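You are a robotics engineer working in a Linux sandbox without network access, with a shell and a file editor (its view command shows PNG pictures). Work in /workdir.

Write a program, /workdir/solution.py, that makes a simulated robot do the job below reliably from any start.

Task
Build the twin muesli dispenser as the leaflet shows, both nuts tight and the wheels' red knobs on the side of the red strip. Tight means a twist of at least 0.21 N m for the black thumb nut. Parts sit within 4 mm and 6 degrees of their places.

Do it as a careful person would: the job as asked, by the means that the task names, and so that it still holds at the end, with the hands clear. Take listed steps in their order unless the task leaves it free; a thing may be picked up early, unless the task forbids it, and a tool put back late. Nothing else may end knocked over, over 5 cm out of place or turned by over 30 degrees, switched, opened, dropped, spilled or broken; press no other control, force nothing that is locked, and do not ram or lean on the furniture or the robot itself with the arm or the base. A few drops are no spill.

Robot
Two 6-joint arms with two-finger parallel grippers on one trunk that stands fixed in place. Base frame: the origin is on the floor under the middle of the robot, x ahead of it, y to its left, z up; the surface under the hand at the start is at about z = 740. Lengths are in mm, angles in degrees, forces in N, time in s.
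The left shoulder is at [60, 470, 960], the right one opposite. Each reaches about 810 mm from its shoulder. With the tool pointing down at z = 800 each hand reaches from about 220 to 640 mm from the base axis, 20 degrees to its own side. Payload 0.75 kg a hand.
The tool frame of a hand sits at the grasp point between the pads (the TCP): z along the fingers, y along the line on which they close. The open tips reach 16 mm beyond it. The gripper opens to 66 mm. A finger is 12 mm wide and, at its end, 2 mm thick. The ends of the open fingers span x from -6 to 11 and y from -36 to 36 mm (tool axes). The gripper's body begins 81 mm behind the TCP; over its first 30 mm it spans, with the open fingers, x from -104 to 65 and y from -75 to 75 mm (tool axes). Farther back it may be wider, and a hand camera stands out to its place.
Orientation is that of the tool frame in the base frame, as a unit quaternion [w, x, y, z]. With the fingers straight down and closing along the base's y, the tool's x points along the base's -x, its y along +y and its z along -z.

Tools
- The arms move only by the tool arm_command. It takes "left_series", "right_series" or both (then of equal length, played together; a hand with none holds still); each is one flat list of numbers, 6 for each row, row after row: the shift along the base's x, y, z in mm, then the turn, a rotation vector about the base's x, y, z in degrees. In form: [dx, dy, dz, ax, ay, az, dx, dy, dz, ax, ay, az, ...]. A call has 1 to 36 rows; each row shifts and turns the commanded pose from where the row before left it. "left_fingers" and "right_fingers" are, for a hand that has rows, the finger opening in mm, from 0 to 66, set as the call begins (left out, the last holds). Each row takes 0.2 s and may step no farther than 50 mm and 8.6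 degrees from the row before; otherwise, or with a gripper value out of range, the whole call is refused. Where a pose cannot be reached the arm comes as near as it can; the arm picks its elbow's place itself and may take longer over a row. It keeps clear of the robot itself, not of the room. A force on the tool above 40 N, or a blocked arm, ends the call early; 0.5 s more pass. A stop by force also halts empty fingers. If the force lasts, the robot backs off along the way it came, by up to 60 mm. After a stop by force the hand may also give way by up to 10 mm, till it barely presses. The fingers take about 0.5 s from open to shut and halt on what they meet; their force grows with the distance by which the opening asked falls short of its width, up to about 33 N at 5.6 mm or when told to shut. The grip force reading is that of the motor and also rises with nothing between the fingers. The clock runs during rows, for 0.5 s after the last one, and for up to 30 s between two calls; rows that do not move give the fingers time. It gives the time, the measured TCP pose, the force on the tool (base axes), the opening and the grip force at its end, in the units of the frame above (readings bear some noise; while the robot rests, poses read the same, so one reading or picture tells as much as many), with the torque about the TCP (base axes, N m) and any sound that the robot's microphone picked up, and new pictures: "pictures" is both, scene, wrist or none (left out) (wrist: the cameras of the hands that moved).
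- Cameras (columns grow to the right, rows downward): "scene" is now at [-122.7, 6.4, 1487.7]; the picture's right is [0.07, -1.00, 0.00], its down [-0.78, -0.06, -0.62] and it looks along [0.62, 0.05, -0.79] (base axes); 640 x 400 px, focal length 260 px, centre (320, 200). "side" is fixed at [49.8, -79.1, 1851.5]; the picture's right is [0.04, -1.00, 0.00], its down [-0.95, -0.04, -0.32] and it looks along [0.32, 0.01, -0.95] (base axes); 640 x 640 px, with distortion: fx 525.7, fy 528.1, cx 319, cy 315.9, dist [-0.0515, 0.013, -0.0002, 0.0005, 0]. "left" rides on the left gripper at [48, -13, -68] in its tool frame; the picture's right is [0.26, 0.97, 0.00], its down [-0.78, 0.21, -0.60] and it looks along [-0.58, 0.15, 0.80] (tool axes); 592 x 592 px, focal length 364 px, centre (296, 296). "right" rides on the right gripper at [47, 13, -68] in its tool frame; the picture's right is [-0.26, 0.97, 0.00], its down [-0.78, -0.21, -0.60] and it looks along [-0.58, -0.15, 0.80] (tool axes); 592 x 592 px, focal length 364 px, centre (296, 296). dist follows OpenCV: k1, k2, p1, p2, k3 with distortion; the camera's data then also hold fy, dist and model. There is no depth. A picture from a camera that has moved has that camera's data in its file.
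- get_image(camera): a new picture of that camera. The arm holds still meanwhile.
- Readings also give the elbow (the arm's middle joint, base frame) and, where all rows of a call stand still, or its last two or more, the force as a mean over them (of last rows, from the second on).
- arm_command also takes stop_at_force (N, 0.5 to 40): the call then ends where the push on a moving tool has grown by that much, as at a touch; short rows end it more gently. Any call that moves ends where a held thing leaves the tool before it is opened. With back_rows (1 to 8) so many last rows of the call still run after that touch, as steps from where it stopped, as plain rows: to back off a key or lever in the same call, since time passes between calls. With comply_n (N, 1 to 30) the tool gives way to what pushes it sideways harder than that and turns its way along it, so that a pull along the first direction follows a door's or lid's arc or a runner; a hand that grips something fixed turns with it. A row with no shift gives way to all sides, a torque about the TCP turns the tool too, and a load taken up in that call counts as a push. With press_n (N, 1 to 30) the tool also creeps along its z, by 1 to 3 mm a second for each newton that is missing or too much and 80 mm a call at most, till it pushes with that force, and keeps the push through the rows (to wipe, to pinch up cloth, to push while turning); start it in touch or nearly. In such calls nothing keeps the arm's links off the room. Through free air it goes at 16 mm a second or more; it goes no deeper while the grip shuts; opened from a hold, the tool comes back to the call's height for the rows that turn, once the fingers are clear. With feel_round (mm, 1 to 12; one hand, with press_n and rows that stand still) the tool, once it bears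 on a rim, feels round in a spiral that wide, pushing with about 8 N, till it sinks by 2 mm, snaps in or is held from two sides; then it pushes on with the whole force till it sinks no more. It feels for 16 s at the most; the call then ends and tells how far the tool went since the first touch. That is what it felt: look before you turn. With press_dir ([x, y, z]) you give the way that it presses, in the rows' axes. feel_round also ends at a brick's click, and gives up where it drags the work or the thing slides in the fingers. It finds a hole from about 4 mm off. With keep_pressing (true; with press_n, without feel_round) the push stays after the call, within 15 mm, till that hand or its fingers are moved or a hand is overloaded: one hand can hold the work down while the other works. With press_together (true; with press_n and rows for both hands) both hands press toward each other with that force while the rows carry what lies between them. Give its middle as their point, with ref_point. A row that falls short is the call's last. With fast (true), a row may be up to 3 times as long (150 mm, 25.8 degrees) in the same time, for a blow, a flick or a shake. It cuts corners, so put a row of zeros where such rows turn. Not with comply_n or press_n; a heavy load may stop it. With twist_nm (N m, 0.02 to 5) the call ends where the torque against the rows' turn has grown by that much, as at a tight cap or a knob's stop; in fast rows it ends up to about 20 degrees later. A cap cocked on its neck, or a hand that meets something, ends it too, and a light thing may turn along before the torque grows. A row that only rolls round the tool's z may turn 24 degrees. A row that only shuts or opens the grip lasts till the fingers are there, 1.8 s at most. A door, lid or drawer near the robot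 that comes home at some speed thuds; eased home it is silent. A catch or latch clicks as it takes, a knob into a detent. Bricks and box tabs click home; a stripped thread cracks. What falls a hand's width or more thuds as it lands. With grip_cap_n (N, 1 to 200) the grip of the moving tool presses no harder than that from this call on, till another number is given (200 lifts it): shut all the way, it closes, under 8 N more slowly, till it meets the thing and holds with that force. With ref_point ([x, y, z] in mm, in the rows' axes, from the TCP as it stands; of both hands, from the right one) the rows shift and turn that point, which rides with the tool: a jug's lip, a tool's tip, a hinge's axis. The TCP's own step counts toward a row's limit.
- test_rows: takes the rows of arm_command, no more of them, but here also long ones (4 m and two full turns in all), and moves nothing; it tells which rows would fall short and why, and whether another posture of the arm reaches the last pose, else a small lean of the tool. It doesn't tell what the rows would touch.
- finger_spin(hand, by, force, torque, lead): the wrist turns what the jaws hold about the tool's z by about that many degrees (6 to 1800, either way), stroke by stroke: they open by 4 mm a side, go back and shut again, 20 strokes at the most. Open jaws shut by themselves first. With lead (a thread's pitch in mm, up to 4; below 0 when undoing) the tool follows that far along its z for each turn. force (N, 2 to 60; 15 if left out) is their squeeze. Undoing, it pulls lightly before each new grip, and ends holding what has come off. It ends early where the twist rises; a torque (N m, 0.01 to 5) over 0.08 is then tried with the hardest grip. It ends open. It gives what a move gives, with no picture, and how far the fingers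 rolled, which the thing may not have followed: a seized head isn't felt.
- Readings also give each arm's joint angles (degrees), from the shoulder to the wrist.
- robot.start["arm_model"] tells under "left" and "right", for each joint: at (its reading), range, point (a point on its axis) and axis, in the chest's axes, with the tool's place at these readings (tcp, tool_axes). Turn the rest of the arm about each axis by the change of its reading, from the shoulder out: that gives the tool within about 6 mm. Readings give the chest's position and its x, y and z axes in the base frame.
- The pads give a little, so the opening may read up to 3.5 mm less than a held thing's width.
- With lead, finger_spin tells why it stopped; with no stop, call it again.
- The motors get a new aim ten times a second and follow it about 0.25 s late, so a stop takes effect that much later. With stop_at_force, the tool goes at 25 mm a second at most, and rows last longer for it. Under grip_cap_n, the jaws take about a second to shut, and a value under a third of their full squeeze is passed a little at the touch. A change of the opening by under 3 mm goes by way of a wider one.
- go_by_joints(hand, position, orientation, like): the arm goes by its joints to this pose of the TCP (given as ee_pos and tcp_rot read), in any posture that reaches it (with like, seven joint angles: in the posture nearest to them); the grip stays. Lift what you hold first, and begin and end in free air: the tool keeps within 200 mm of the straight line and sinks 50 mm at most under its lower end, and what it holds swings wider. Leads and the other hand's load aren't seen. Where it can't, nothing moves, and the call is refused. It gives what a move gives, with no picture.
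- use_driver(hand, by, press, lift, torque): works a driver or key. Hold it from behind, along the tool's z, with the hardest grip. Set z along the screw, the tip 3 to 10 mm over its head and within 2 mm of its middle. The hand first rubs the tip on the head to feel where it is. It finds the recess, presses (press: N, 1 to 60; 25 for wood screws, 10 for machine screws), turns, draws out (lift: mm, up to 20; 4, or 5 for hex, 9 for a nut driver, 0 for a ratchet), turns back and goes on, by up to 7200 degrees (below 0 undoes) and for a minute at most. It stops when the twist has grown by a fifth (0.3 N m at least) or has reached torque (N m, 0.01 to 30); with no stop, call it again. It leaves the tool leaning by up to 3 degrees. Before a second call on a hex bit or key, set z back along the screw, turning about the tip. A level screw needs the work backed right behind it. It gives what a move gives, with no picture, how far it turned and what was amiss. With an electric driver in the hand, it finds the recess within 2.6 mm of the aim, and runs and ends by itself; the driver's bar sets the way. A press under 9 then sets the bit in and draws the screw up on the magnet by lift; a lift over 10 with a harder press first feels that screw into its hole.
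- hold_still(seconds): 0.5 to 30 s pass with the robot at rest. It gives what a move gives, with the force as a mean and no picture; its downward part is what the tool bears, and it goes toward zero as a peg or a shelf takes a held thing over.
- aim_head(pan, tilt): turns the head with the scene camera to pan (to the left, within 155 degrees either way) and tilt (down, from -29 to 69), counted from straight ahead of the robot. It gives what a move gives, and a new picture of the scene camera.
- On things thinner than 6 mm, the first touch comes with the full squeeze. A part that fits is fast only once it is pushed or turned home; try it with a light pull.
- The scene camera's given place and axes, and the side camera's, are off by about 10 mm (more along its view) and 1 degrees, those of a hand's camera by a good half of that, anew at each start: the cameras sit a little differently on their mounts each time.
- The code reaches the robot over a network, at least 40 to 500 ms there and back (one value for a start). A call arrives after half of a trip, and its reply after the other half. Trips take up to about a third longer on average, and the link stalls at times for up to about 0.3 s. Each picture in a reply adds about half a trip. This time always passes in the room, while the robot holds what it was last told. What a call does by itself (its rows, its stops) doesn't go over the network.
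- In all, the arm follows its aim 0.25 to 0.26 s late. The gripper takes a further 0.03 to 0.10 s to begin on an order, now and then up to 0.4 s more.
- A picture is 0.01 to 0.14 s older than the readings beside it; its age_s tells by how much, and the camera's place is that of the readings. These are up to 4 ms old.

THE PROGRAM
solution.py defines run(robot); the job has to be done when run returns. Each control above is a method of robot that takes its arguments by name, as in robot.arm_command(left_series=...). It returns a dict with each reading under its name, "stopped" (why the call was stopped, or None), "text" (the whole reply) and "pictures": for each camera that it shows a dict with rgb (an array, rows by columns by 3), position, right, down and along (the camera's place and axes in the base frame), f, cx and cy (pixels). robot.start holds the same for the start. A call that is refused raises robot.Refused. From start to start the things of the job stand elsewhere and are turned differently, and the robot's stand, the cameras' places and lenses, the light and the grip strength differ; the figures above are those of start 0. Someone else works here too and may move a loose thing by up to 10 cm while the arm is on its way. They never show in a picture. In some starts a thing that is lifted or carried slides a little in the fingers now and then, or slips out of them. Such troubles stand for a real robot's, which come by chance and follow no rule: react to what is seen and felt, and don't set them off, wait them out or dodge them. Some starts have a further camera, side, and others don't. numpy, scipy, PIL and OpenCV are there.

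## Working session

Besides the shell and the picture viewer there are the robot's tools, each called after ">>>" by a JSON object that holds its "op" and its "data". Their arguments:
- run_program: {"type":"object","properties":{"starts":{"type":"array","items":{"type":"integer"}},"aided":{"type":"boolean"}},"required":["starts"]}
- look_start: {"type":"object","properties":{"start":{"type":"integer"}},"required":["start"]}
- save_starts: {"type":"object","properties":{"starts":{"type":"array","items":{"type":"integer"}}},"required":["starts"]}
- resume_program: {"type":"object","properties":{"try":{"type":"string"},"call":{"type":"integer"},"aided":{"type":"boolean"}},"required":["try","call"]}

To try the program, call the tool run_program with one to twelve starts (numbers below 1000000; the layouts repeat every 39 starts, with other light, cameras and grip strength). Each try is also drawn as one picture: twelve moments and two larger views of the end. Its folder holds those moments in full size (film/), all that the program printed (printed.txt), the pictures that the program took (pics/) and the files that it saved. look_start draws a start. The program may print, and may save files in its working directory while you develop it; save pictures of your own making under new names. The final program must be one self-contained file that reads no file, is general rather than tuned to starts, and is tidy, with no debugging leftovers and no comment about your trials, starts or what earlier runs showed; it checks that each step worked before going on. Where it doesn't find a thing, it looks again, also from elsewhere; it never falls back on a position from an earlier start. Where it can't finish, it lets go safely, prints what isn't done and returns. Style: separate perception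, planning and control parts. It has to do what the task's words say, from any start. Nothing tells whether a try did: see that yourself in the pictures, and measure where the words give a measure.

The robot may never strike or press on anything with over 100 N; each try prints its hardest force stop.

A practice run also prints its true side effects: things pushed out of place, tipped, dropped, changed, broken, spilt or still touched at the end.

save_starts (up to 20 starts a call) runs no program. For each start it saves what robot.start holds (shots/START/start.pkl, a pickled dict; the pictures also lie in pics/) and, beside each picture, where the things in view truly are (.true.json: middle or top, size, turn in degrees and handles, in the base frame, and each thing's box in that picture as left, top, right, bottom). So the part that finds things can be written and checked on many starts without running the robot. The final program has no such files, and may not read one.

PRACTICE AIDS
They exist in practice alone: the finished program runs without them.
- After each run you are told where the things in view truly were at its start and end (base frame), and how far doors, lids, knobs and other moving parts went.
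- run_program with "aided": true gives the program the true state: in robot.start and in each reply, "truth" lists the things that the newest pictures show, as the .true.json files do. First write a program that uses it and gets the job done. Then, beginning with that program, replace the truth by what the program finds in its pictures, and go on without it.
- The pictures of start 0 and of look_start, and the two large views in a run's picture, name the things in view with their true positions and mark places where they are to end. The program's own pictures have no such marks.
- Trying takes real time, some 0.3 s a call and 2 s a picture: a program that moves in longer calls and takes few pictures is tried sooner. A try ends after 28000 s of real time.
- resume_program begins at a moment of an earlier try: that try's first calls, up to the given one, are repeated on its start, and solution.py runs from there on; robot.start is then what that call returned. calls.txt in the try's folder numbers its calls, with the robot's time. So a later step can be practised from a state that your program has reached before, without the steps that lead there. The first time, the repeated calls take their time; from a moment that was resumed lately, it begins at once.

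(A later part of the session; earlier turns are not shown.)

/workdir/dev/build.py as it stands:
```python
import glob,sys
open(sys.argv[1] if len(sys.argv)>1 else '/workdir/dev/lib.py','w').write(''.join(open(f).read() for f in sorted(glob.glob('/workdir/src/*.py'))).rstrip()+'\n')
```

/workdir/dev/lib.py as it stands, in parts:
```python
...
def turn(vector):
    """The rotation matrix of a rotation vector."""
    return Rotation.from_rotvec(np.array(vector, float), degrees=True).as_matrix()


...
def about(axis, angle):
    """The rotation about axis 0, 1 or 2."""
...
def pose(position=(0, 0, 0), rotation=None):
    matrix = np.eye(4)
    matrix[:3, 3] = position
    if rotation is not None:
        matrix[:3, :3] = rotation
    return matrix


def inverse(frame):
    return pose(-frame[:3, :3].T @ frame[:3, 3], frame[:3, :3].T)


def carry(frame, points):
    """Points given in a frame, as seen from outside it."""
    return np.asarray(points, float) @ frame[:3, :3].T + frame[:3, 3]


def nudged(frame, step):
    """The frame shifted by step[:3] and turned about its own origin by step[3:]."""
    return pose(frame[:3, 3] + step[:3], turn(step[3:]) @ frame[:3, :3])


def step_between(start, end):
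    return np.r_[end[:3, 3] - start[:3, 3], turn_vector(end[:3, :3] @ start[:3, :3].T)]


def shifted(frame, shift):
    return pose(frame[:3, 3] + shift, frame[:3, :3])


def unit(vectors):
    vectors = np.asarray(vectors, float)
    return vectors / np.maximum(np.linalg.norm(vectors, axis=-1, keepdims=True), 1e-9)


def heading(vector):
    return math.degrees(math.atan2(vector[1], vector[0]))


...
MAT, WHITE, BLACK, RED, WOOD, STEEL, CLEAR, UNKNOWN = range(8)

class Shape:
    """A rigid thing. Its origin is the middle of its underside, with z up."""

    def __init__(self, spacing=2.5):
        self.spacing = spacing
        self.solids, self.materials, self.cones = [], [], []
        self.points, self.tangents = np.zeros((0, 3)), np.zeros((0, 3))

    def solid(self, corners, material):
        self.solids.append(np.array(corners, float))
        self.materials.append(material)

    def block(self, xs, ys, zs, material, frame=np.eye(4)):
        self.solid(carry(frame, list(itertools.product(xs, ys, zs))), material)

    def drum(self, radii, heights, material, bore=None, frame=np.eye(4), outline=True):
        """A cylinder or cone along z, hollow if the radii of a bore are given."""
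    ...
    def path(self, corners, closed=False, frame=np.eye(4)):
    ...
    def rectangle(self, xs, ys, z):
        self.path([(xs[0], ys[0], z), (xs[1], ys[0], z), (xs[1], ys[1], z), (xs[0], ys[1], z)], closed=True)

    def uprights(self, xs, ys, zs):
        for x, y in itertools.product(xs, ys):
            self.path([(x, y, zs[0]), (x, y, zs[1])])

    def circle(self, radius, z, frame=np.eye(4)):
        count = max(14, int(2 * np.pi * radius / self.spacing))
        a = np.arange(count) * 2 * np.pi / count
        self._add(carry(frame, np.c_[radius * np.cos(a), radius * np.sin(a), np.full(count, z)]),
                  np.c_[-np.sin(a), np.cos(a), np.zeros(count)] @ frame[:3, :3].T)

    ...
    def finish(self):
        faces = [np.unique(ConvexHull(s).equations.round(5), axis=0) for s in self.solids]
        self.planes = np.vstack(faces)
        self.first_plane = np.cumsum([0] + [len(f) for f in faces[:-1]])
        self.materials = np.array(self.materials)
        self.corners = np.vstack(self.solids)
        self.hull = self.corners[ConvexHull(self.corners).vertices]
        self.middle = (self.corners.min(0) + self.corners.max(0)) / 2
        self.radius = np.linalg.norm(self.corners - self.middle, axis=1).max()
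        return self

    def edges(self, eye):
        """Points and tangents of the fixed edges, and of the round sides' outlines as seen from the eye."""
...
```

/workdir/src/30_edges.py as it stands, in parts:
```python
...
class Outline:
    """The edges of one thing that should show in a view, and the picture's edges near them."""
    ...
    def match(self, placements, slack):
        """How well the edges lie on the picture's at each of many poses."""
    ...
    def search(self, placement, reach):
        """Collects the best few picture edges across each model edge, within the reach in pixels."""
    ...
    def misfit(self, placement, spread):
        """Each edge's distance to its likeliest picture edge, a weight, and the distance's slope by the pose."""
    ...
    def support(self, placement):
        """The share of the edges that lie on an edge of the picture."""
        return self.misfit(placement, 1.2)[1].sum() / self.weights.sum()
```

```bash
cd /workdir && cat > src/00_head.py <<'EOF'
"""Builds the twin muesli dispenser with a two-armed robot.

Perception finds the parts with the head's camera and measures them with the hands' cameras; the
same measurements calibrate the arms. Planning picks a hand, a grip and a free path for each part.
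Control drives the soft joints onto their aims, and the job checks each step before the next.
"""

import itertools
import math
from dataclasses import dataclass, field

import cv2
import numpy as np
from scipy.linalg import block_diag
from scipy.spatial import ConvexHull
from scipy.spatial.transform import Rotation

TABLE = 740.0
UP = np.array([0.0, 0.0, 1.0])


EOF
python - <<'EOF'
import re
p='/workdir/src/10_geometry.py';s=open(p).read()
s=s.replace('''def shifted(frame, shift):''','''def lever(offset):
    """The matrix that takes a frame's small step to the step of a point at this offset from its origin."""
    matrix = np.eye(6)
    matrix[:3, 3:] = np.radians(np.cross(np.eye(3), offset)).T
    return matrix


def both(rotation):
    """The matrix that turns both halves of a step."""
    return np.kron(np.eye(2), rotation)


def shifted(frame, shift):''')
s=s.replace('''def unit(vectors):''','''def raised(frame, height):
    return shifted(frame, height * UP)


def spun(axis, angle):
    return pose(rotation=about(axis, angle))


def unit(vectors):''')
open(p,'w').write(s)
p='/workdir/src/20_shape.py';s=open(p).read()
s=s.replace('"""A rigid thing. Its origin is the middle of its underside, with z up."""','"""A rigid thing, made of convex solids."""')
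s=s.replace('''        faces = [np.unique(ConvexHull(s).equations.round(5), axis=0) for s in self.solids]
''','''        faces = [np.unique(ConvexHull(s).equations.round(4), axis=0) for s in self.solids]
        self.skin = np.vstack([wireframe(s, f) for s, f in zip(self.solids, faces)])
''')
s=s.replace('''class Shape:''','''def wireframe(corners, faces, spacing=6.0):
    """Points along the edges of a convex solid."""
    corners = corners[ConvexHull(corners).vertices]
    touching = (np.abs(corners @ faces[:, :3].T + faces[:, 3]) < 0.05).astype(int)
    points = [corners]
    for i, j in zip(*np.nonzero(np.triu(touching @ touching.T >= 2, 1))):
        count = math.ceil(np.linalg.norm(corners[j] - corners[i]) / spacing)
        points.append(np.linspace(corners[i], corners[j], count + 1)[1:-1])
    points = np.vstack(points)
    return points[np.unique(np.rint(points / 2.5), axis=0, return_index=True)[1]]


def pair(half):
    return -half, half


class Shape:''')
open(p,'w').write(s)
EOF
cat > src/25_parts.py <<'EOF'
def base_shape():
    shape = Shape(4.0)
    plate = pair(154.6), pair(54.7)
    shape.block(*plate, (3.0, 13.8), STEEL)
    shape.rectangle(*plate, 3.0)
    shape.rectangle(*plate, 13.8)
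    shape.block(pair(100), (-55.9, -41.9), (3.0, 14.7), RED)
    shape.rectangle(pair(100), (-55.9, -41.9), 14.7)
    shape.path([(-100, -55.9, 14), (-100, -55.9, 3), (100, -55.9, 3), (100, -55.9, 14)])
    for side in pair(1):
        rod, ring = pose((135 * side, 0, 0)), pose((50 * side, 0, 0))
        shape.drum((3.9, 3.9), (13.8, 120.8), STEEL, frame=rod)
        shape.circle(3.0, 122.0, rod)
        shape.drum((28.9, 28.9), (13.8, 18.9), BLACK, bore=(25, 25), frame=ring, outline=False)
        for radius, z in itertools.product((25.0, 28.9), (13.8, 18.9)):
            shape.circle(radius, z, ring)
    return shape.finish()


def yoke_shape():
    shape = Shape(3.5)
    for ys in (-28.8, -18.7), (18.7, 28.8):
        shape.block(pair(152.8), ys, (0, 10), WOOD)
    for xs in (-152.8, -68.7), pair(31.3), (68.7, 152.8):
        shape.block(xs, pair(28.8), (0, 10), WOOD)
    for z in 0, 10:
        shape.rectangle(pair(152.8), pair(28.8), z)
        for side in pair(1):
            shape.rectangle((31.3 * side, 68.7 * side), pair(18.7), z)
            shape.circle(4.7, z, pose((135 * side, 0, 0)))
    return shape.finish()


def cup_shape():
    shape = Shape()
    shape.drum((22.8, 28.0), (0, 42), WHITE, bore=(20.2, 25.4))
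    shape.drum((21.8, 21.8), (0, 2.5), WHITE, outline=False)
    for radius, z in (22.8, 0), (28.0, 42), (25.4, 42):
        shape.circle(radius, z)
    return shape.finish()


def pillar_shape():
    shape = Shape()
    shape.drum((11.8, 11.8), (0, 80), BLACK)
    for radius, z in itertools.product((11.8, 4.3), (0, 80)):
        shape.circle(radius, z)
    return shape.finish()


def nut_shape():
    shape = Shape(2.0)
    shape.drum((14.7, 14.7), (5.6, 17), BLACK)
    shape.drum((9.0, 9.0), (0, 5.6), BLACK, outline=False)
    for radius, z in (14.7, 5.6), (14.7, 17), (3.9, 17):
        shape.circle(radius, z)
    return shape.finish()


def chamber_shape():
    shape = Shape()
    outer, inner, spigot, hole = 27.9, 24.6, 17.4, 14.7
    slot = [(8.0, 74), (4.8, 68.5), (4.8, 35.9)]
    for side in pair(1):
        wall = inner * side, outer * side
        shape.block(wall, pair(outer), (12.3, 74), WHITE)
        shape.block(pair(outer), wall, (12.3, 35.9), WHITE)
        for half, zs in (outer, (12.3, 14.9)), (spigot, (0, 12.3)):
            shape.block((hole * side, half * side), pair(half), zs, WHITE)
            shape.block(pair(half), (hole * side, half * side), zs, WHITE)
        for cheek in pair(1):
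            shape.solid([(cheek * x, y, z) for y in wall for x, z in slot + [(outer, 35.9), (outer, 74)]], WHITE)
        for half in inner, outer:
            shape.path([(half * side, -half, 74), (half * side, half, 74)])
            rim = [(half, 74)] + slot
            shape.path([(x, half * side, z) for x, z in [(-x, z) for x, z in rim] + rim[::-1]])
    shape.uprights(pair(outer), pair(outer), (12.3, 74))
    for half, z in (outer, 12.3), (hole, 14.9), (spigot, 0):
        shape.rectangle(pair(half), pair(half), z)
    return shape.finish()


def wheel_shape():
    """The axle runs along y through the origin, which lies amid the paddles; the knob is on the -y side."""
    shape = Shape()
    axle = spun(0, -90)
    shape.drum((14.5, 14.5), (-53.7, -35.9), RED, frame=axle)
    shape.drum((3.9, 3.9), (-35.9, 33.7), STEEL, frame=axle)
    shape.drum((7.0, 7.0), pair(22.4), WHITE, frame=axle, outline=False)
    for radius, z in (14.5, -53.7), (14.5, -35.9), (3.9, 33.7):
        shape.circle(radius, z, axle)
    for angle in range(0, 360, 60):
        paddle = axle @ spun(2, angle)
        shape.block((0, 21), pair(1), pair(22.4), WHITE, paddle)
        shape.path([(7, 0, -22.4), (21, 0, -22.4), (21, 0, 22.4), (7, 0, 22.4)], frame=paddle)
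    return shape.finish()


def hopper_shape():
    shape = Shape(3.0)
    for side, (half, zs) in itertools.product(pair(1), ((23.3, (0, 8.1)), (28.0, (8.1, 11.6)))):
        shape.block((21 * side, half * side), pair(half), zs, BLACK)
        shape.block(pair(half), (21 * side, half * side), zs, BLACK)
    for half, z in (21.0, 0), (23.3, 0), (28.0, 8.1), (28.0, 11.6):
        shape.rectangle(pair(half), pair(half), z)
    shape.drum((27.1, 41.0), (11.6, 30.2), CLEAR, bore=(24.5, 38))
    shape.drum((41.0, 41.0), (30.2, 108), CLEAR, bore=(38, 38))
    for radius, z in (24.5, 11.6), (41.1, 101), (41.1, 108), (38.0, 108):
        shape.circle(radius, z)
    return shape.finish()


def lid_shape():
    shape = Shape(3.0)
    shape.drum((34.5, 34.5), (0, 8.1), BLACK, outline=False)
    shape.drum((41.6, 41.6), (8.1, 12.4), RED, outline=False)
    shape.drum((10.4, 10.4), (12.4, 32), RED)
    for radius, z in (34.5, 0), (41.6, 8.1), (41.6, 12.4), (10.4, 12.4), (10.4, 32):
        shape.circle(radius, z)
    return shape.finish()


def finger_shape():
    """The finger on the tool's +y side when shut, with the edges that the hand's camera sees."""
    shape = Shape(1.5)
    back, front, outside = (-0.9, -0.1, 15.6), (8.8, 0.1, 16.0), (8.8, 1.6, 16.0)
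    shape.solid([back, front, outside, (-0.9, 1.4, 15.6), (-23.2, 6.15, -45), (-23.2, 26, -45),
                 (-20, 24.6, -36), (19.3, 24.6, -36), (19.3, 3.5, -36)], BLACK)
    shape.solid([(x, y, z) for z, xs, ys in ((-32, (-19, 19), (4.5, 23)), (-43, (-25, 31), (5.5, 27)),
                                            (-55, (-26, 32), (7, 28)), (-81, (-22, 22), (7, 29)))
                 for x in xs for y in ys], BLACK)
    shape.path([(-23.2, 6.15, -45), back, front])
    shape.path([outside, (15.0, 15.3, -15)])
    return shape.finish()


def gripper_shape(side):
    shape = Shape()
    shape.block(pair(25), pair(75), (-112, -80), BLACK)
    shape.block((20, 65), (13 * side - 13, 13 * side + 13), (-96, -64), BLACK)
    shape.solid([(x, y, z) for x, z in ((-104, -112), (-80, -86), (-30, -110), (-30, -150), (-72, -150))
                 for y in pair(26)], BLACK)
    shape.drum((40, 45), (-225, -112), BLACK, outline=False)
    return shape.finish()


FINGER = finger_shape()


def fingers_at(opening):
    """The poses of the two fingers in the tool's frame; one is a mirror image."""
    return [pose((0, side * opening / 2, 0), np.diag([1, side, 1])) for side in pair(1)]


EOF
cat > src/35_linkage.py <<'EOF'
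# ---------------------------------------------------------------------------
# Kinematics
# ---------------------------------------------------------------------------

class Linkage:
    """An arm's six joints: waist, shoulder, elbow, forearm roll, wrist pitch and wrist roll."""

    UPPER_ARM, FOREARM, TOOL = np.array([59.55, 0.0, 300.0]), 300.0, 199.75
    STRAIGHT_ELBOW = heading((UPPER_ARM[2], UPPER_ARM[0]))
    LOWEST = np.array([-100.0, -90.0, STRAIGHT_ELBOW + 12, -120.0, 10.0, -171.0])
    HIGHEST = np.array([100.0, 67.0, 165.0, 120.0, 122.0, 171.0])

    def __init__(self, side):
        """The side is 1 for the right arm and -1 for the left."""
        self.shoulder = np.array([60.0, -470.0 * side, 960.0])
        self.senses = np.array([side, 1, 1, side, 1, side])

    def links(self, joints):
        """The tool's pose, and a point and the direction of each joint's axis."""
        point, rotation, points, axes = self.shoulder, np.eye(3), [], []
        offsets = {2: self.UPPER_ARM, 3: self.FOREARM * UP}
        for k, (axis, angle) in enumerate(zip((2, 1, 1, 2, 1, 2), joints)):
            if k in offsets:
                point = point + rotation @ offsets[k]
            rotation = rotation @ about(axis, angle)
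            points.append(point)
            axes.append(rotation[:, axis])
        return pose(point + self.TOOL * rotation[:, 2], rotation), np.array(points), np.array(axes)

    def tool(self, joints):
        return self.links(joints)[0]

    def jacobian(self, joints):
        tool, points, axes = self.links(joints)
        return np.c_[np.radians(np.cross(axes, tool[:3, 3] - points)), axes].T

    def loads(self, joints):
        """Roughly, the torque of the links' weight about each joint, in N m."""
        tool, points, axes = self.links(joints)
        centres = np.array([points[1] + points[2], points[2] + points[3], 1.2 * points[3] + 0.8 * tool[:3, 3]]) / 2
        weights = np.array([7.8, 6.9, 7.8]) * (np.arange(6)[:, None] <= np.array([1, 2, 5]))
        moments = (weights[..., None] * (centres - points[:, None])).sum(1)
        return (np.cross(moments, -UP) * axes).sum(1) / 1000

    def joints(self, tools):
        """The joint angles for one tool pose or many; out of reach, the elbow comes out straight."""
        wrist = tools[..., :3, 3] - self.TOOL * tools[..., :3, 2] - self.shoulder
        waist = np.arctan2(wrist[..., 1], wrist[..., 0])
        out, upper = np.hypot(wrist[..., 0], wrist[..., 1]), np.linalg.norm(self.UPPER_ARM)
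        cosine = (out ** 2 + wrist[..., 2] ** 2 - upper ** 2 - self.FOREARM ** 2) / (2 * upper * self.FOREARM)
        bend = np.arccos(np.clip(cosine, -1, 1))
        rise = np.arctan2(out, wrist[..., 2])
        rise = rise - np.arctan2(self.FOREARM * np.sin(bend), upper + self.FOREARM * np.cos(bend))
        forearm = Rotation.from_euler("ZY", np.stack([waist, rise + bend], -1).reshape(-1, 2)).as_matrix()
        hand = np.swapaxes(forearm.reshape(tools[..., :3, :3].shape), -1, -2) @ tools[..., :3, :3]
        angles = np.stack([waist, rise, bend, np.arctan2(hand[..., 1, 2], hand[..., 0, 2]),
                           np.arccos(np.clip(hand[..., 2, 2], -1, 1)),
                           np.arctan2(hand[..., 2, 1], -hand[..., 2, 0])], -1)
        return np.degrees(angles) + self.STRAIGHT_ELBOW * np.array([0, -1, 1, 0, 0, 0])

    def room(self, joints):
        """How many degrees the joints are from the nearest of their limits."""
        return np.minimum(joints - self.LOWEST, self.HIGHEST - joints).min(-1)


EOF
cat > src/40_belief.py <<'EOF'
# ---------------------------------------------------------------------------
# Perception: one Kalman filter over the things' poses and the arms' errors
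# ---------------------------------------------------------------------------

class Belief:
    """The joint uncertainty of all members. Each has a slot in it and can be nudged."""

    def __init__(self):
        self.covariance = np.zeros((0, 0))
        self.members = []

    def enrol(self, member, spreads):
        first = len(self.covariance)
        self.covariance = block_diag(self.covariance, np.diag(np.square(spreads)))
        self.members.append(member)
        return slice(first, len(self.covariance))

    def blank(self):
        return np.zeros((6, len(self.covariance)))

    def correct(self, node, camera, sighting):
        """Takes in what a camera's picture tells of a node."""
        applied = np.zeros(len(self.covariance))
        for _ in range(3):
            expected, slopes = node.seen_from(camera)
            shared = self.covariance @ slopes.T
            gain = shared @ np.linalg.inv(np.eye(6) + sighting.information @ slopes @ shared)
            surprise = step_between(expected, sighting.placement) + slopes @ applied
            change = gain @ (sighting.information @ surprise + sighting.pull)
            for member in self.members:
                member.nudge((change - applied)[member.slot])
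            applied = change
        self.covariance -= gain @ sighting.information @ shared.T
        self.covariance = (self.covariance + self.covariance.T) / 2


class Node:
    """A frame with an uncertain pose in its parent's frame, or in the robot's if it has no parent."""

    def __init__(self, belief, local, spreads, parent=None):
        self.belief, self.local, self.parent = belief, local, parent
        self.slot = belief.enrol(self, spreads)

    def nudge(self, step):
        self.local = nudged(self.local, step)

    def placement(self):
        return self.local if self.parent is None else self.parent.placement() @ self.local

    def slopes(self):
        """How the pose moves with each number of the belief."""
        if self.parent is None:
            slopes, above = self.belief.blank(), np.eye(4)
        else:
            above = self.parent.placement()
            slopes = lever(above[:3, :3] @ self.local[:3, 3]) @ self.parent.slopes()
        slopes[:, self.slot] = both(above[:3, :3])
        return slopes

    def seen_from(self, other):
        """The pose in another frame, and its slopes."""
        if other is None:
            return self.placement(), self.slopes()
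        here, there = self.placement(), other.placement()
        slopes = self.slopes() - lever(here[:3, 3] - there[:3, 3]) @ other.slopes()
        return inverse(there) @ here, both(there[:3, :3].T) @ slopes

    def doubt(self, other):
        """The covariance of the pose in another frame."""
        slopes = self.seen_from(other)[1]
        return slopes @ self.belief.covariance @ slopes.T

    def attach(self, parent):
        """From now on rides with this parent, from where it is."""
        change = np.eye(len(self.belief.covariance))
        self.local, change[self.slot] = self.seen_from(parent)
        self.parent = parent
        self.belief.covariance = change @ self.belief.covariance @ change.T

    def reset(self, local, spreads, parent=None):
        self.local, self.parent = local, parent
        self.belief.covariance[self.slot] = self.belief.covariance[:, self.slot] = 0
        self.loosen(spreads)

    def loosen(self, spreads, frame=None):
        """Adds doubt along and about the axes of a frame that is given in the parent's."""
        mixing = np.eye(6) if frame is None else lever(self.local[:3, 3] - frame[:3, 3]) @ both(frame[:3, :3])
        self.belief.covariance[self.slot, self.slot] += mixing @ np.diag(np.square(spreads)) @ mixing.T


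class Hand:
    """Where a tool truly is: its joints' readings, with their offsets, the arm's sag and stand, and a rest."""

    OFFSETS, SAG, STAND, REST = slice(0, 6), slice(6, 12), slice(12, 15), slice(15, 21)
    SPREADS = np.array([1.0, 1.2, 1.5, 3.0, 3.0, 3.0, 0, 0.05, 0.08, 0.3, 0.5, 0, 2.0, 2.0, 2.0] +
                       [0.5] * 3 + [0.13] * 3)

    def __init__(self, belief, side, joints):
        self.belief, self.side, self.linkage = belief, side, Linkage(side)
        self.errors = np.zeros(len(self.SPREADS))
        self.slot = belief.enrol(self, self.SPREADS)
        self.joints = self.last_joints = joints
        self.opening = 66.0
        self.gripper = gripper_shape(side)

    def nudge(self, step):
        self.errors += step

    def bias(self, joints):
        return self.errors[self.OFFSETS] + self.errors[self.SAG] * self.linkage.loads(joints)

    def tool(self, joints):
        tool = self.linkage.tool(joints + self.bias(joints))
        return nudged(shifted(tool, self.errors[self.STAND]), self.errors[self.REST])

    def placement(self):
        return self.tool(self.joints)

    def slopes(self):
        jacobian = self.linkage.jacobian(self.joints + self.bias(self.joints))
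        slopes = self.belief.blank()
        slopes[:, self.slot] = np.c_[jacobian, jacobian * self.linkage.loads(self.joints), np.eye(6, 3), np.eye(6)]
        return slopes

    def joints_for(self, tools):
        """The readings at which the tool truly has this pose, or roughly each of many poses."""
        bare = np.array(tools)
        bare[..., :3, 3] -= self.errors[self.STAND] + self.errors[self.REST][:3]
        bare[..., :3, :3] = turn(-self.errors[self.REST][3:]) @ bare[..., :3, :3]
        joints = self.linkage.joints(bare)
        if joints.ndim > 1:
            return joints - self.bias(self.joints)
        return joints - self.bias(joints - self.errors[self.OFFSETS])

    def forget(self):
        """The unexplained rest of the error fades as the posture changes."""
        kept = 0.98 * math.exp(-np.linalg.norm(self.joints - self.last_joints) / 40)
        rest = slice(self.slot.start + self.REST.start, self.slot.stop)
        covariance = self.belief.covariance
        covariance[rest] *= kept
        covariance[:, rest] *= kept
        covariance[rest, rest] += np.diag((1 - kept ** 2) * self.SPREADS[self.REST] ** 2)
        self.errors[self.REST] *= kept
        self.last_joints = self.joints


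EOF
cat >> src/30_edges.py <<'EOF'
@dataclass
class Sighting:
    """A thing's pose in a camera's frame, with the information and the remaining pull of the picture's edges."""
    placement: np.ndarray
    information: np.ndarray
    pull: np.ndarray
    support: float = 1.0
    edges: int = 0
    surprise: float = 0.0


def settle(outline, placement, expected, prior, spreads):
    """Moves a pose onto the picture's edges, trusting ever closer ones only."""
    for spread in spreads:
        outline.search(placement, int(2.5 * spread) + 1)
        for _ in range(3):
            gaps, weights, jacobian = outline.misfit(placement, spread)
            weighted = jacobian.T * weights / max(spread, 1.2) ** 2
            pull = weighted @ gaps - prior @ step_between(expected, placement)
            placement = nudged(placement, np.linalg.solve(weighted @ jacobian + prior, pull))
    return placement


def likely_poses(outline, expected, covariance, count):
    """Tries a grid of poses over the doubt; gives the best few distinct ones, and the grid's step in pixels."""
    outline.search(expected, 1)
    jacobian = outline.misfit(expected, 1.0)[2]
    root = np.linalg.cholesky(covariance)
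    motions, directions = np.linalg.eigh(root.T @ jacobian.T @ jacobian @ root / len(outline))
    motions = np.sqrt(np.maximum(motions, 1e-9))
    if motions.max() < 0.8:
        return [expected], 1
    for slack in 1, 2, 3, 5, 8, 12:
        halves = np.floor(3.2 * motions / (1.1 * slack) + 0.35).astype(int)
        if np.prod(2 * halves + 1.0) <= 40000:
            break
    cells = np.indices(2 * halves + 1).reshape(6, -1).T - halves
    scaled = cells * 1.1 * slack / motions
    near = (scaled ** 2).sum(1) < 3.6 ** 2
    cells, scaled = cells[near], scaled[near]
    steps = scaled @ (root @ directions).T
    poses = np.tile(expected, (len(steps), 1, 1))
    poses[:, :3, :3] = turn(steps[:, 3:]) @ expected[:3, :3]
    poses[:, :3, 3] += steps[:, :3]
    scores = outline.match(poses, slack) - 0.003 * (scaled ** 2).sum(1)
    best = []
    while len(best) < count and scores.max() > -np.inf:
        best.append(scores.argmax())
        scores[np.abs(cells - cells[best[-1]]).max(1) <= 1] = -np.inf
    return poses[best], slack


def sight(view, shape, expected, covariance, others=(), behind=UNKNOWN, tries=4):
    """Looks for a thing within the doubt about its expected pose. None if too little of it is in view."""
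    outline = Outline(view, shape, expected, others, behind, gap=5.0)
    if len(outline) < 10:
        return None
    covariance = covariance + 1e-6 * np.eye(6)
    prior = np.linalg.inv(covariance)
    starts, slack = likely_poses(outline, expected, covariance, tries)

    def surprise(placement):
        step = step_between(expected, placement)
        return step @ prior @ step

    def merit(start):
        local = outline if slack < 3 else Outline(view, shape, start, others, behind, gap=5.0)
        if len(local) < 10:
            return -1.0, start
        placement = settle(local, start, expected, prior, [s for s in (8, 5, 3, 2, 1.3) if s <= slack + 1.5])
        return local.support(placement) - 0.006 * surprise(placement), placement

    placement = max(map(merit, starts), key=lambda found: found[0])[1]
    outline = Outline(view, shape, placement, others, behind)
    if len(outline) < 12:
        return None
    placement = settle(outline, placement, expected, prior, (1.5, 1.0))
    gaps, weights, jacobian = outline.misfit(placement, 1.0)
    weighted = jacobian.T * weights / 1.2 ** 2
    towards = carry(placement, outline.points).mean(0)
    floor = block_diag(np.outer(towards, towards) * 0.004 ** 2 + 0.15 ** 2 * np.eye(3), 0.15 ** 2 * np.eye(3))
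    floor = lever(placement[:3, 3] - towards) @ floor @ lever(placement[:3, 3] - towards).T
    damping = np.linalg.inv(np.eye(6) + weighted @ jacobian @ floor)
    return Sighting(placement, damping @ weighted @ jacobian, damping @ weighted @ gaps,
                    outline.support(placement), len(outline), surprise(placement))


EOF
python dev/build.py; export OMP_NUM_THREADS=1; cd dev; python - <<'EOF'
import time
t=time.time()
from lib import *
S=[f() for f in (base_shape,yoke_shape,cup_shape,pillar_shape,nut_shape,chamber_shape,wheel_shape,hopper_shape,lid_shape,finger_shape,lambda:gripper_shape(1))]
print(time.time()-t,[(len(s.skin),len(s.planes)) for s in S])
L=Linkage(1);q=np.array([20,10,80,15,60,-100.]);print(L.joints(L.tool(q)),L.loads(q),L.joints(np.array([L.tool(q)]*2)).shape)
print(lever([1,2,3.])@np.r_[0,0,0,0,0,1], np.radians(np.cross([0,0,1],[1,2,3])))
EOF
```

```text
1.384511947631836 [(1128, 240), (728, 30), (616, 114), (240, 18), (80, 36), (816, 100), (508, 90), (1784, 240), (288, 54), (239, 27), (730, 37)]
[  20.   10.   80.   15.   60. -100.] [ 0.00000000e+00  5.74636944e+00  3.68661000e+00 -1.39690941e-01
  3.00992147e-01 -8.52651283e-17] (2, 6)
[-0.03490659  0.01745329  0.          0.          0.          1.        ] [-0.03490659  0.01745329  0.        ]
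```

```bash
cd /workdir && ls && wc -l src/*.py && cat src/00_head.py src/10_geometry.py src/20_shape.py
```

```text
dev
ex
pics
runs
shots
solution.py
src
start0
tmp
   21 src/00_head.py
   90 src/10_geometry.py
  137 src/20_shape.py
  154 src/25_parts.py
  263 src/30_edges.py
   65 src/35_linkage.py
  146 src/40_belief.py
  876 total
"""Builds the twin muesli dispenser with a two-armed robot.

Perception finds the parts with the head's camera and measures them with the hands' cameras; the
same measurements calibrate the arms. Planning picks a hand, a grip and a free path for each part.
Control drives the soft joints onto their aims, and the job checks each step before the next.
"""

import itertools
import math
from dataclasses import dataclass, field

import cv2
import numpy as np
from scipy.linalg import block_diag
from scipy.spatial import ConvexHull
from scipy.spatial.transform import Rotation

TABLE = 740.0
UP = np.array([0.0, 0.0, 1.0])


# ---------------------------------------------------------------------------
# Geometry: a pose is a 4 x 4 matrix, lengths are in mm and angles in degrees
# ---------------------------------------------------------------------------

def turn(vector):
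    """The rotation matrix of a rotation vector."""
    return Rotation.from_rotvec(np.array(vector, float), degrees=True).as_matrix()


def turn_vector(matrix):
    return Rotation.from_matrix(matrix).as_rotvec(degrees=True)


def about(axis, angle):
    """The rotation about axis 0, 1 or 2."""
    c, s = math.cos(math.radians(angle)), math.sin(math.radians(angle))
    i, j = (axis + 1) % 3, (axis + 2) % 3
    matrix = np.eye(3)
    matrix[i, i], matrix[i, j], matrix[j, i], matrix[j, j] = c, -s, s, c
    return matrix


def pose(position=(0, 0, 0), rotation=None):
    matrix = np.eye(4)
    matrix[:3, 3] = position
    if rotation is not None:
        matrix[:3, :3] = rotation
    return matrix


def inverse(frame):
    return pose(-frame[:3, :3].T @ frame[:3, 3], frame[:3, :3].T)


def carry(frame, points):
    """Points given in a frame, as seen from outside it."""
    return np.asarray(points, float) @ frame[:3, :3].T + frame[:3, 3]


def nudged(frame, step):
    """The frame shifted by step[:3] and turned about its own origin by step[3:]."""
    return pose(frame[:3, 3] + step[:3], turn(step[3:]) @ frame[:3, :3])


def step_between(start, end):
    return np.r_[end[:3, 3] - start[:3, 3], turn_vector(end[:3, :3] @ start[:3, :3].T)]


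def lever(offset):
    """The matrix that takes a frame's small step to the step of a point at this offset from its origin."""
    matrix = np.eye(6)
    matrix[:3, 3:] = np.radians(np.cross(np.eye(3), offset)).T
    return matrix


def both(rotation):
    """The matrix that turns both halves of a step."""
    return np.kron(np.eye(2), rotation)


def shifted(frame, shift):
    return pose(frame[:3, 3] + shift, frame[:3, :3])


def raised(frame, height):
    return shifted(frame, height * UP)


def spun(axis, angle):
    return pose(rotation=about(axis, angle))


def unit(vectors):
    vectors = np.asarray(vectors, float)
    return vectors / np.maximum(np.linalg.norm(vectors, axis=-1, keepdims=True), 1e-9)


def heading(vector):
    return math.degrees(math.atan2(vector[1], vector[0]))


def lean(frame):
    """The angle between the frame's z axis and the vertical."""
    return math.degrees(math.acos(np.clip(frame[2, 2], -1, 1)))


def wrapped(angle, period=360.0):
    return (angle + period / 2) % period - period / 2


# ---------------------------------------------------------------------------
# Models of the things: convex solids, and the edges that a camera can see
# ---------------------------------------------------------------------------

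MAT, WHITE, BLACK, RED, WOOD, STEEL, CLEAR, UNKNOWN = range(8)


def wireframe(corners, faces, spacing=6.0):
    """Points along the edges of a convex solid."""
    corners = corners[ConvexHull(corners).vertices]
    touching = (np.abs(corners @ faces[:, :3].T + faces[:, 3]) < 0.05).astype(int)
    points = [corners]
    for i, j in zip(*np.nonzero(np.triu(touching @ touching.T >= 2, 1))):
        count = math.ceil(np.linalg.norm(corners[j] - corners[i]) / spacing)
        points.append(np.linspace(corners[i], corners[j], count + 1)[1:-1])
    points = np.vstack(points)
    return points[np.unique(np.rint(points / 2.5), axis=0, return_index=True)[1]]


def pair(half):
    return -half, half


class Shape:
    """A rigid thing, made of convex solids."""

    def __init__(self, spacing=2.5):
        self.spacing = spacing
        self.solids, self.materials, self.cones = [], [], []
        self.points, self.tangents = np.zeros((0, 3)), np.zeros((0, 3))

    def solid(self, corners, material):
        self.solids.append(np.array(corners, float))
        self.materials.append(material)

    def block(self, xs, ys, zs, material, frame=np.eye(4)):
        self.solid(carry(frame, list(itertools.product(xs, ys, zs))), material)

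    def drum(self, radii, heights, material, bore=None, frame=np.eye(4), outline=True):
        """A cylinder or cone along z, hollow if the radii of a bore are given."""
        count = 16
        angles = np.linspace(0, 2 * np.pi, count + 1)

        def rim(radius, z):
            return carry(frame, np.c_[radius * np.cos(angles), radius * np.sin(angles), np.full(count + 1, z)])

        outer = [rim(r, z) for r, z in zip(radii, heights)]
        if bore is None:
            self.solid(np.vstack(outer), material)
        else:
            inner = [rim(r / math.cos(np.pi / count), z) for r, z in zip(bore, heights)]
            for k in range(count):
                self.solid(np.vstack([ring[k:k + 2] for ring in outer + inner]), material)
        if outline:
            self.cones.append((frame, radii, heights))

    def path(self, corners, closed=False, frame=np.eye(4)):
        corners = carry(frame, corners)
        if closed:
            corners = np.vstack([corners, corners[:1]])
        for a, b in zip(corners, corners[1:]):
            count = max(1, int(np.linalg.norm(b - a) / self.spacing))
            shares = (np.arange(count)[:, None] + 0.5) / count
            self._add(a + shares * (b - a), np.tile(unit(b - a), (count, 1)))

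    def rectangle(self, xs, ys, z):
        self.path([(xs[0], ys[0], z), (xs[1], ys[0], z), (xs[1], ys[1], z), (xs[0], ys[1], z)], closed=True)

    def uprights(self, xs, ys, zs):
        for x, y in itertools.product(xs, ys):
            self.path([(x, y, zs[0]), (x, y, zs[1])])

    def circle(self, radius, z, frame=np.eye(4)):
        count = max(14, int(2 * np.pi * radius / self.spacing))
        a = np.arange(count) * 2 * np.pi / count
        self._add(carry(frame, np.c_[radius * np.cos(a), radius * np.sin(a), np.full(count, z)]),
                  np.c_[-np.sin(a), np.cos(a), np.zeros(count)] @ frame[:3, :3].T)

    def _add(self, points, tangents):
        self.points = np.vstack([self.points, points])
        self.tangents = np.vstack([self.tangents, tangents])

    def finish(self):
        faces = [np.unique(ConvexHull(s).equations.round(4), axis=0) for s in self.solids]
        self.skin = np.vstack([wireframe(s, f) for s, f in zip(self.solids, faces)])
        self.planes = np.vstack(faces)
        self.first_plane = np.cumsum([0] + [len(f) for f in faces[:-1]])
        self.materials = np.array(self.materials)
        self.corners = np.vstack(self.solids)
        self.hull = self.corners[ConvexHull(self.corners).vertices]
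        self.middle = (self.corners.min(0) + self.corners.max(0)) / 2
        self.radius = np.linalg.norm(self.corners - self.middle, axis=1).max()
        return self

    def edges(self, eye):
        """Points and tangents of the fixed edges, and of the round sides' outlines as seen from the eye."""
        points, tangents = [self.points], [self.tangents]
        for frame, (r0, r1), (z0, z1) in self.cones:
            x, y, z = carry(inverse(frame), eye)
            share = (r0 + (r1 - r0) * (z - z0) / (z1 - z0)) / max(math.hypot(x, y), 1e-6)
            if abs(share) > 0.95:
                continue
            count = max(1, int((z1 - z0) / self.spacing))
            for angle in math.atan2(y, x) + math.acos(share) * np.array([-1, 1]):
                c, s = math.cos(angle), math.sin(angle)
                a, b = carry(frame, [(r0 * c, r0 * s, z0), (r1 * c, r1 * s, z1)])
                points.append(a + (np.arange(count)[:, None] + 0.5) / count * (b - a))
                tangents.append(np.tile(unit(b - a), (count, 1)))
        return np.vstack(points), np.vstack(tangents)

    def cast(self, eye, rays, margin=0.0, see_through=True):
        """Distance and material of the first solid along each unit ray, the solids grown by the margin."""
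        depth, material = np.full(len(rays), np.inf), np.full(len(rays), UNKNOWN)
        towards = self.middle - eye
        near = np.nonzero(towards @ towards - (rays @ towards) ** 2 < (self.radius + abs(margin) + 1) ** 2)[0]
        if len(near) == 0:
            return depth, material
        gaps = (margin - self.planes[:, 3] - self.planes[:, :3] @ eye).astype(np.float32)[:, None]
        slopes = (self.planes[:, :3] @ rays[near].T).astype(np.float32)
        slopes[np.abs(slopes) < 1e-7] = 1e-7
        crossing = gaps / slopes
        enter = np.maximum.reduceat(np.where(slopes < 0, crossing, 0), self.first_plane)
        leave = np.minimum.reduceat(np.where(slopes > 0, crossing, np.inf), self.first_plane)
        enter[enter >= leave] = np.inf
        if see_through:
            enter[self.materials == CLEAR] = np.inf
        first = enter.argmin(0)
        depth[near] = enter[first, np.arange(len(near))]
        material[near] = np.where(np.isfinite(depth[near]), self.materials[first], UNKNOWN)
        return depth, material

    def clearance(self, points):
        """A lower bound of each point's distance from the solids; below zero inside them."""
        heights = self.planes[:, :3] @ points.T + self.planes[:, 3:]
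        return np.maximum.reduceat(heights, self.first_plane).min(0)
```

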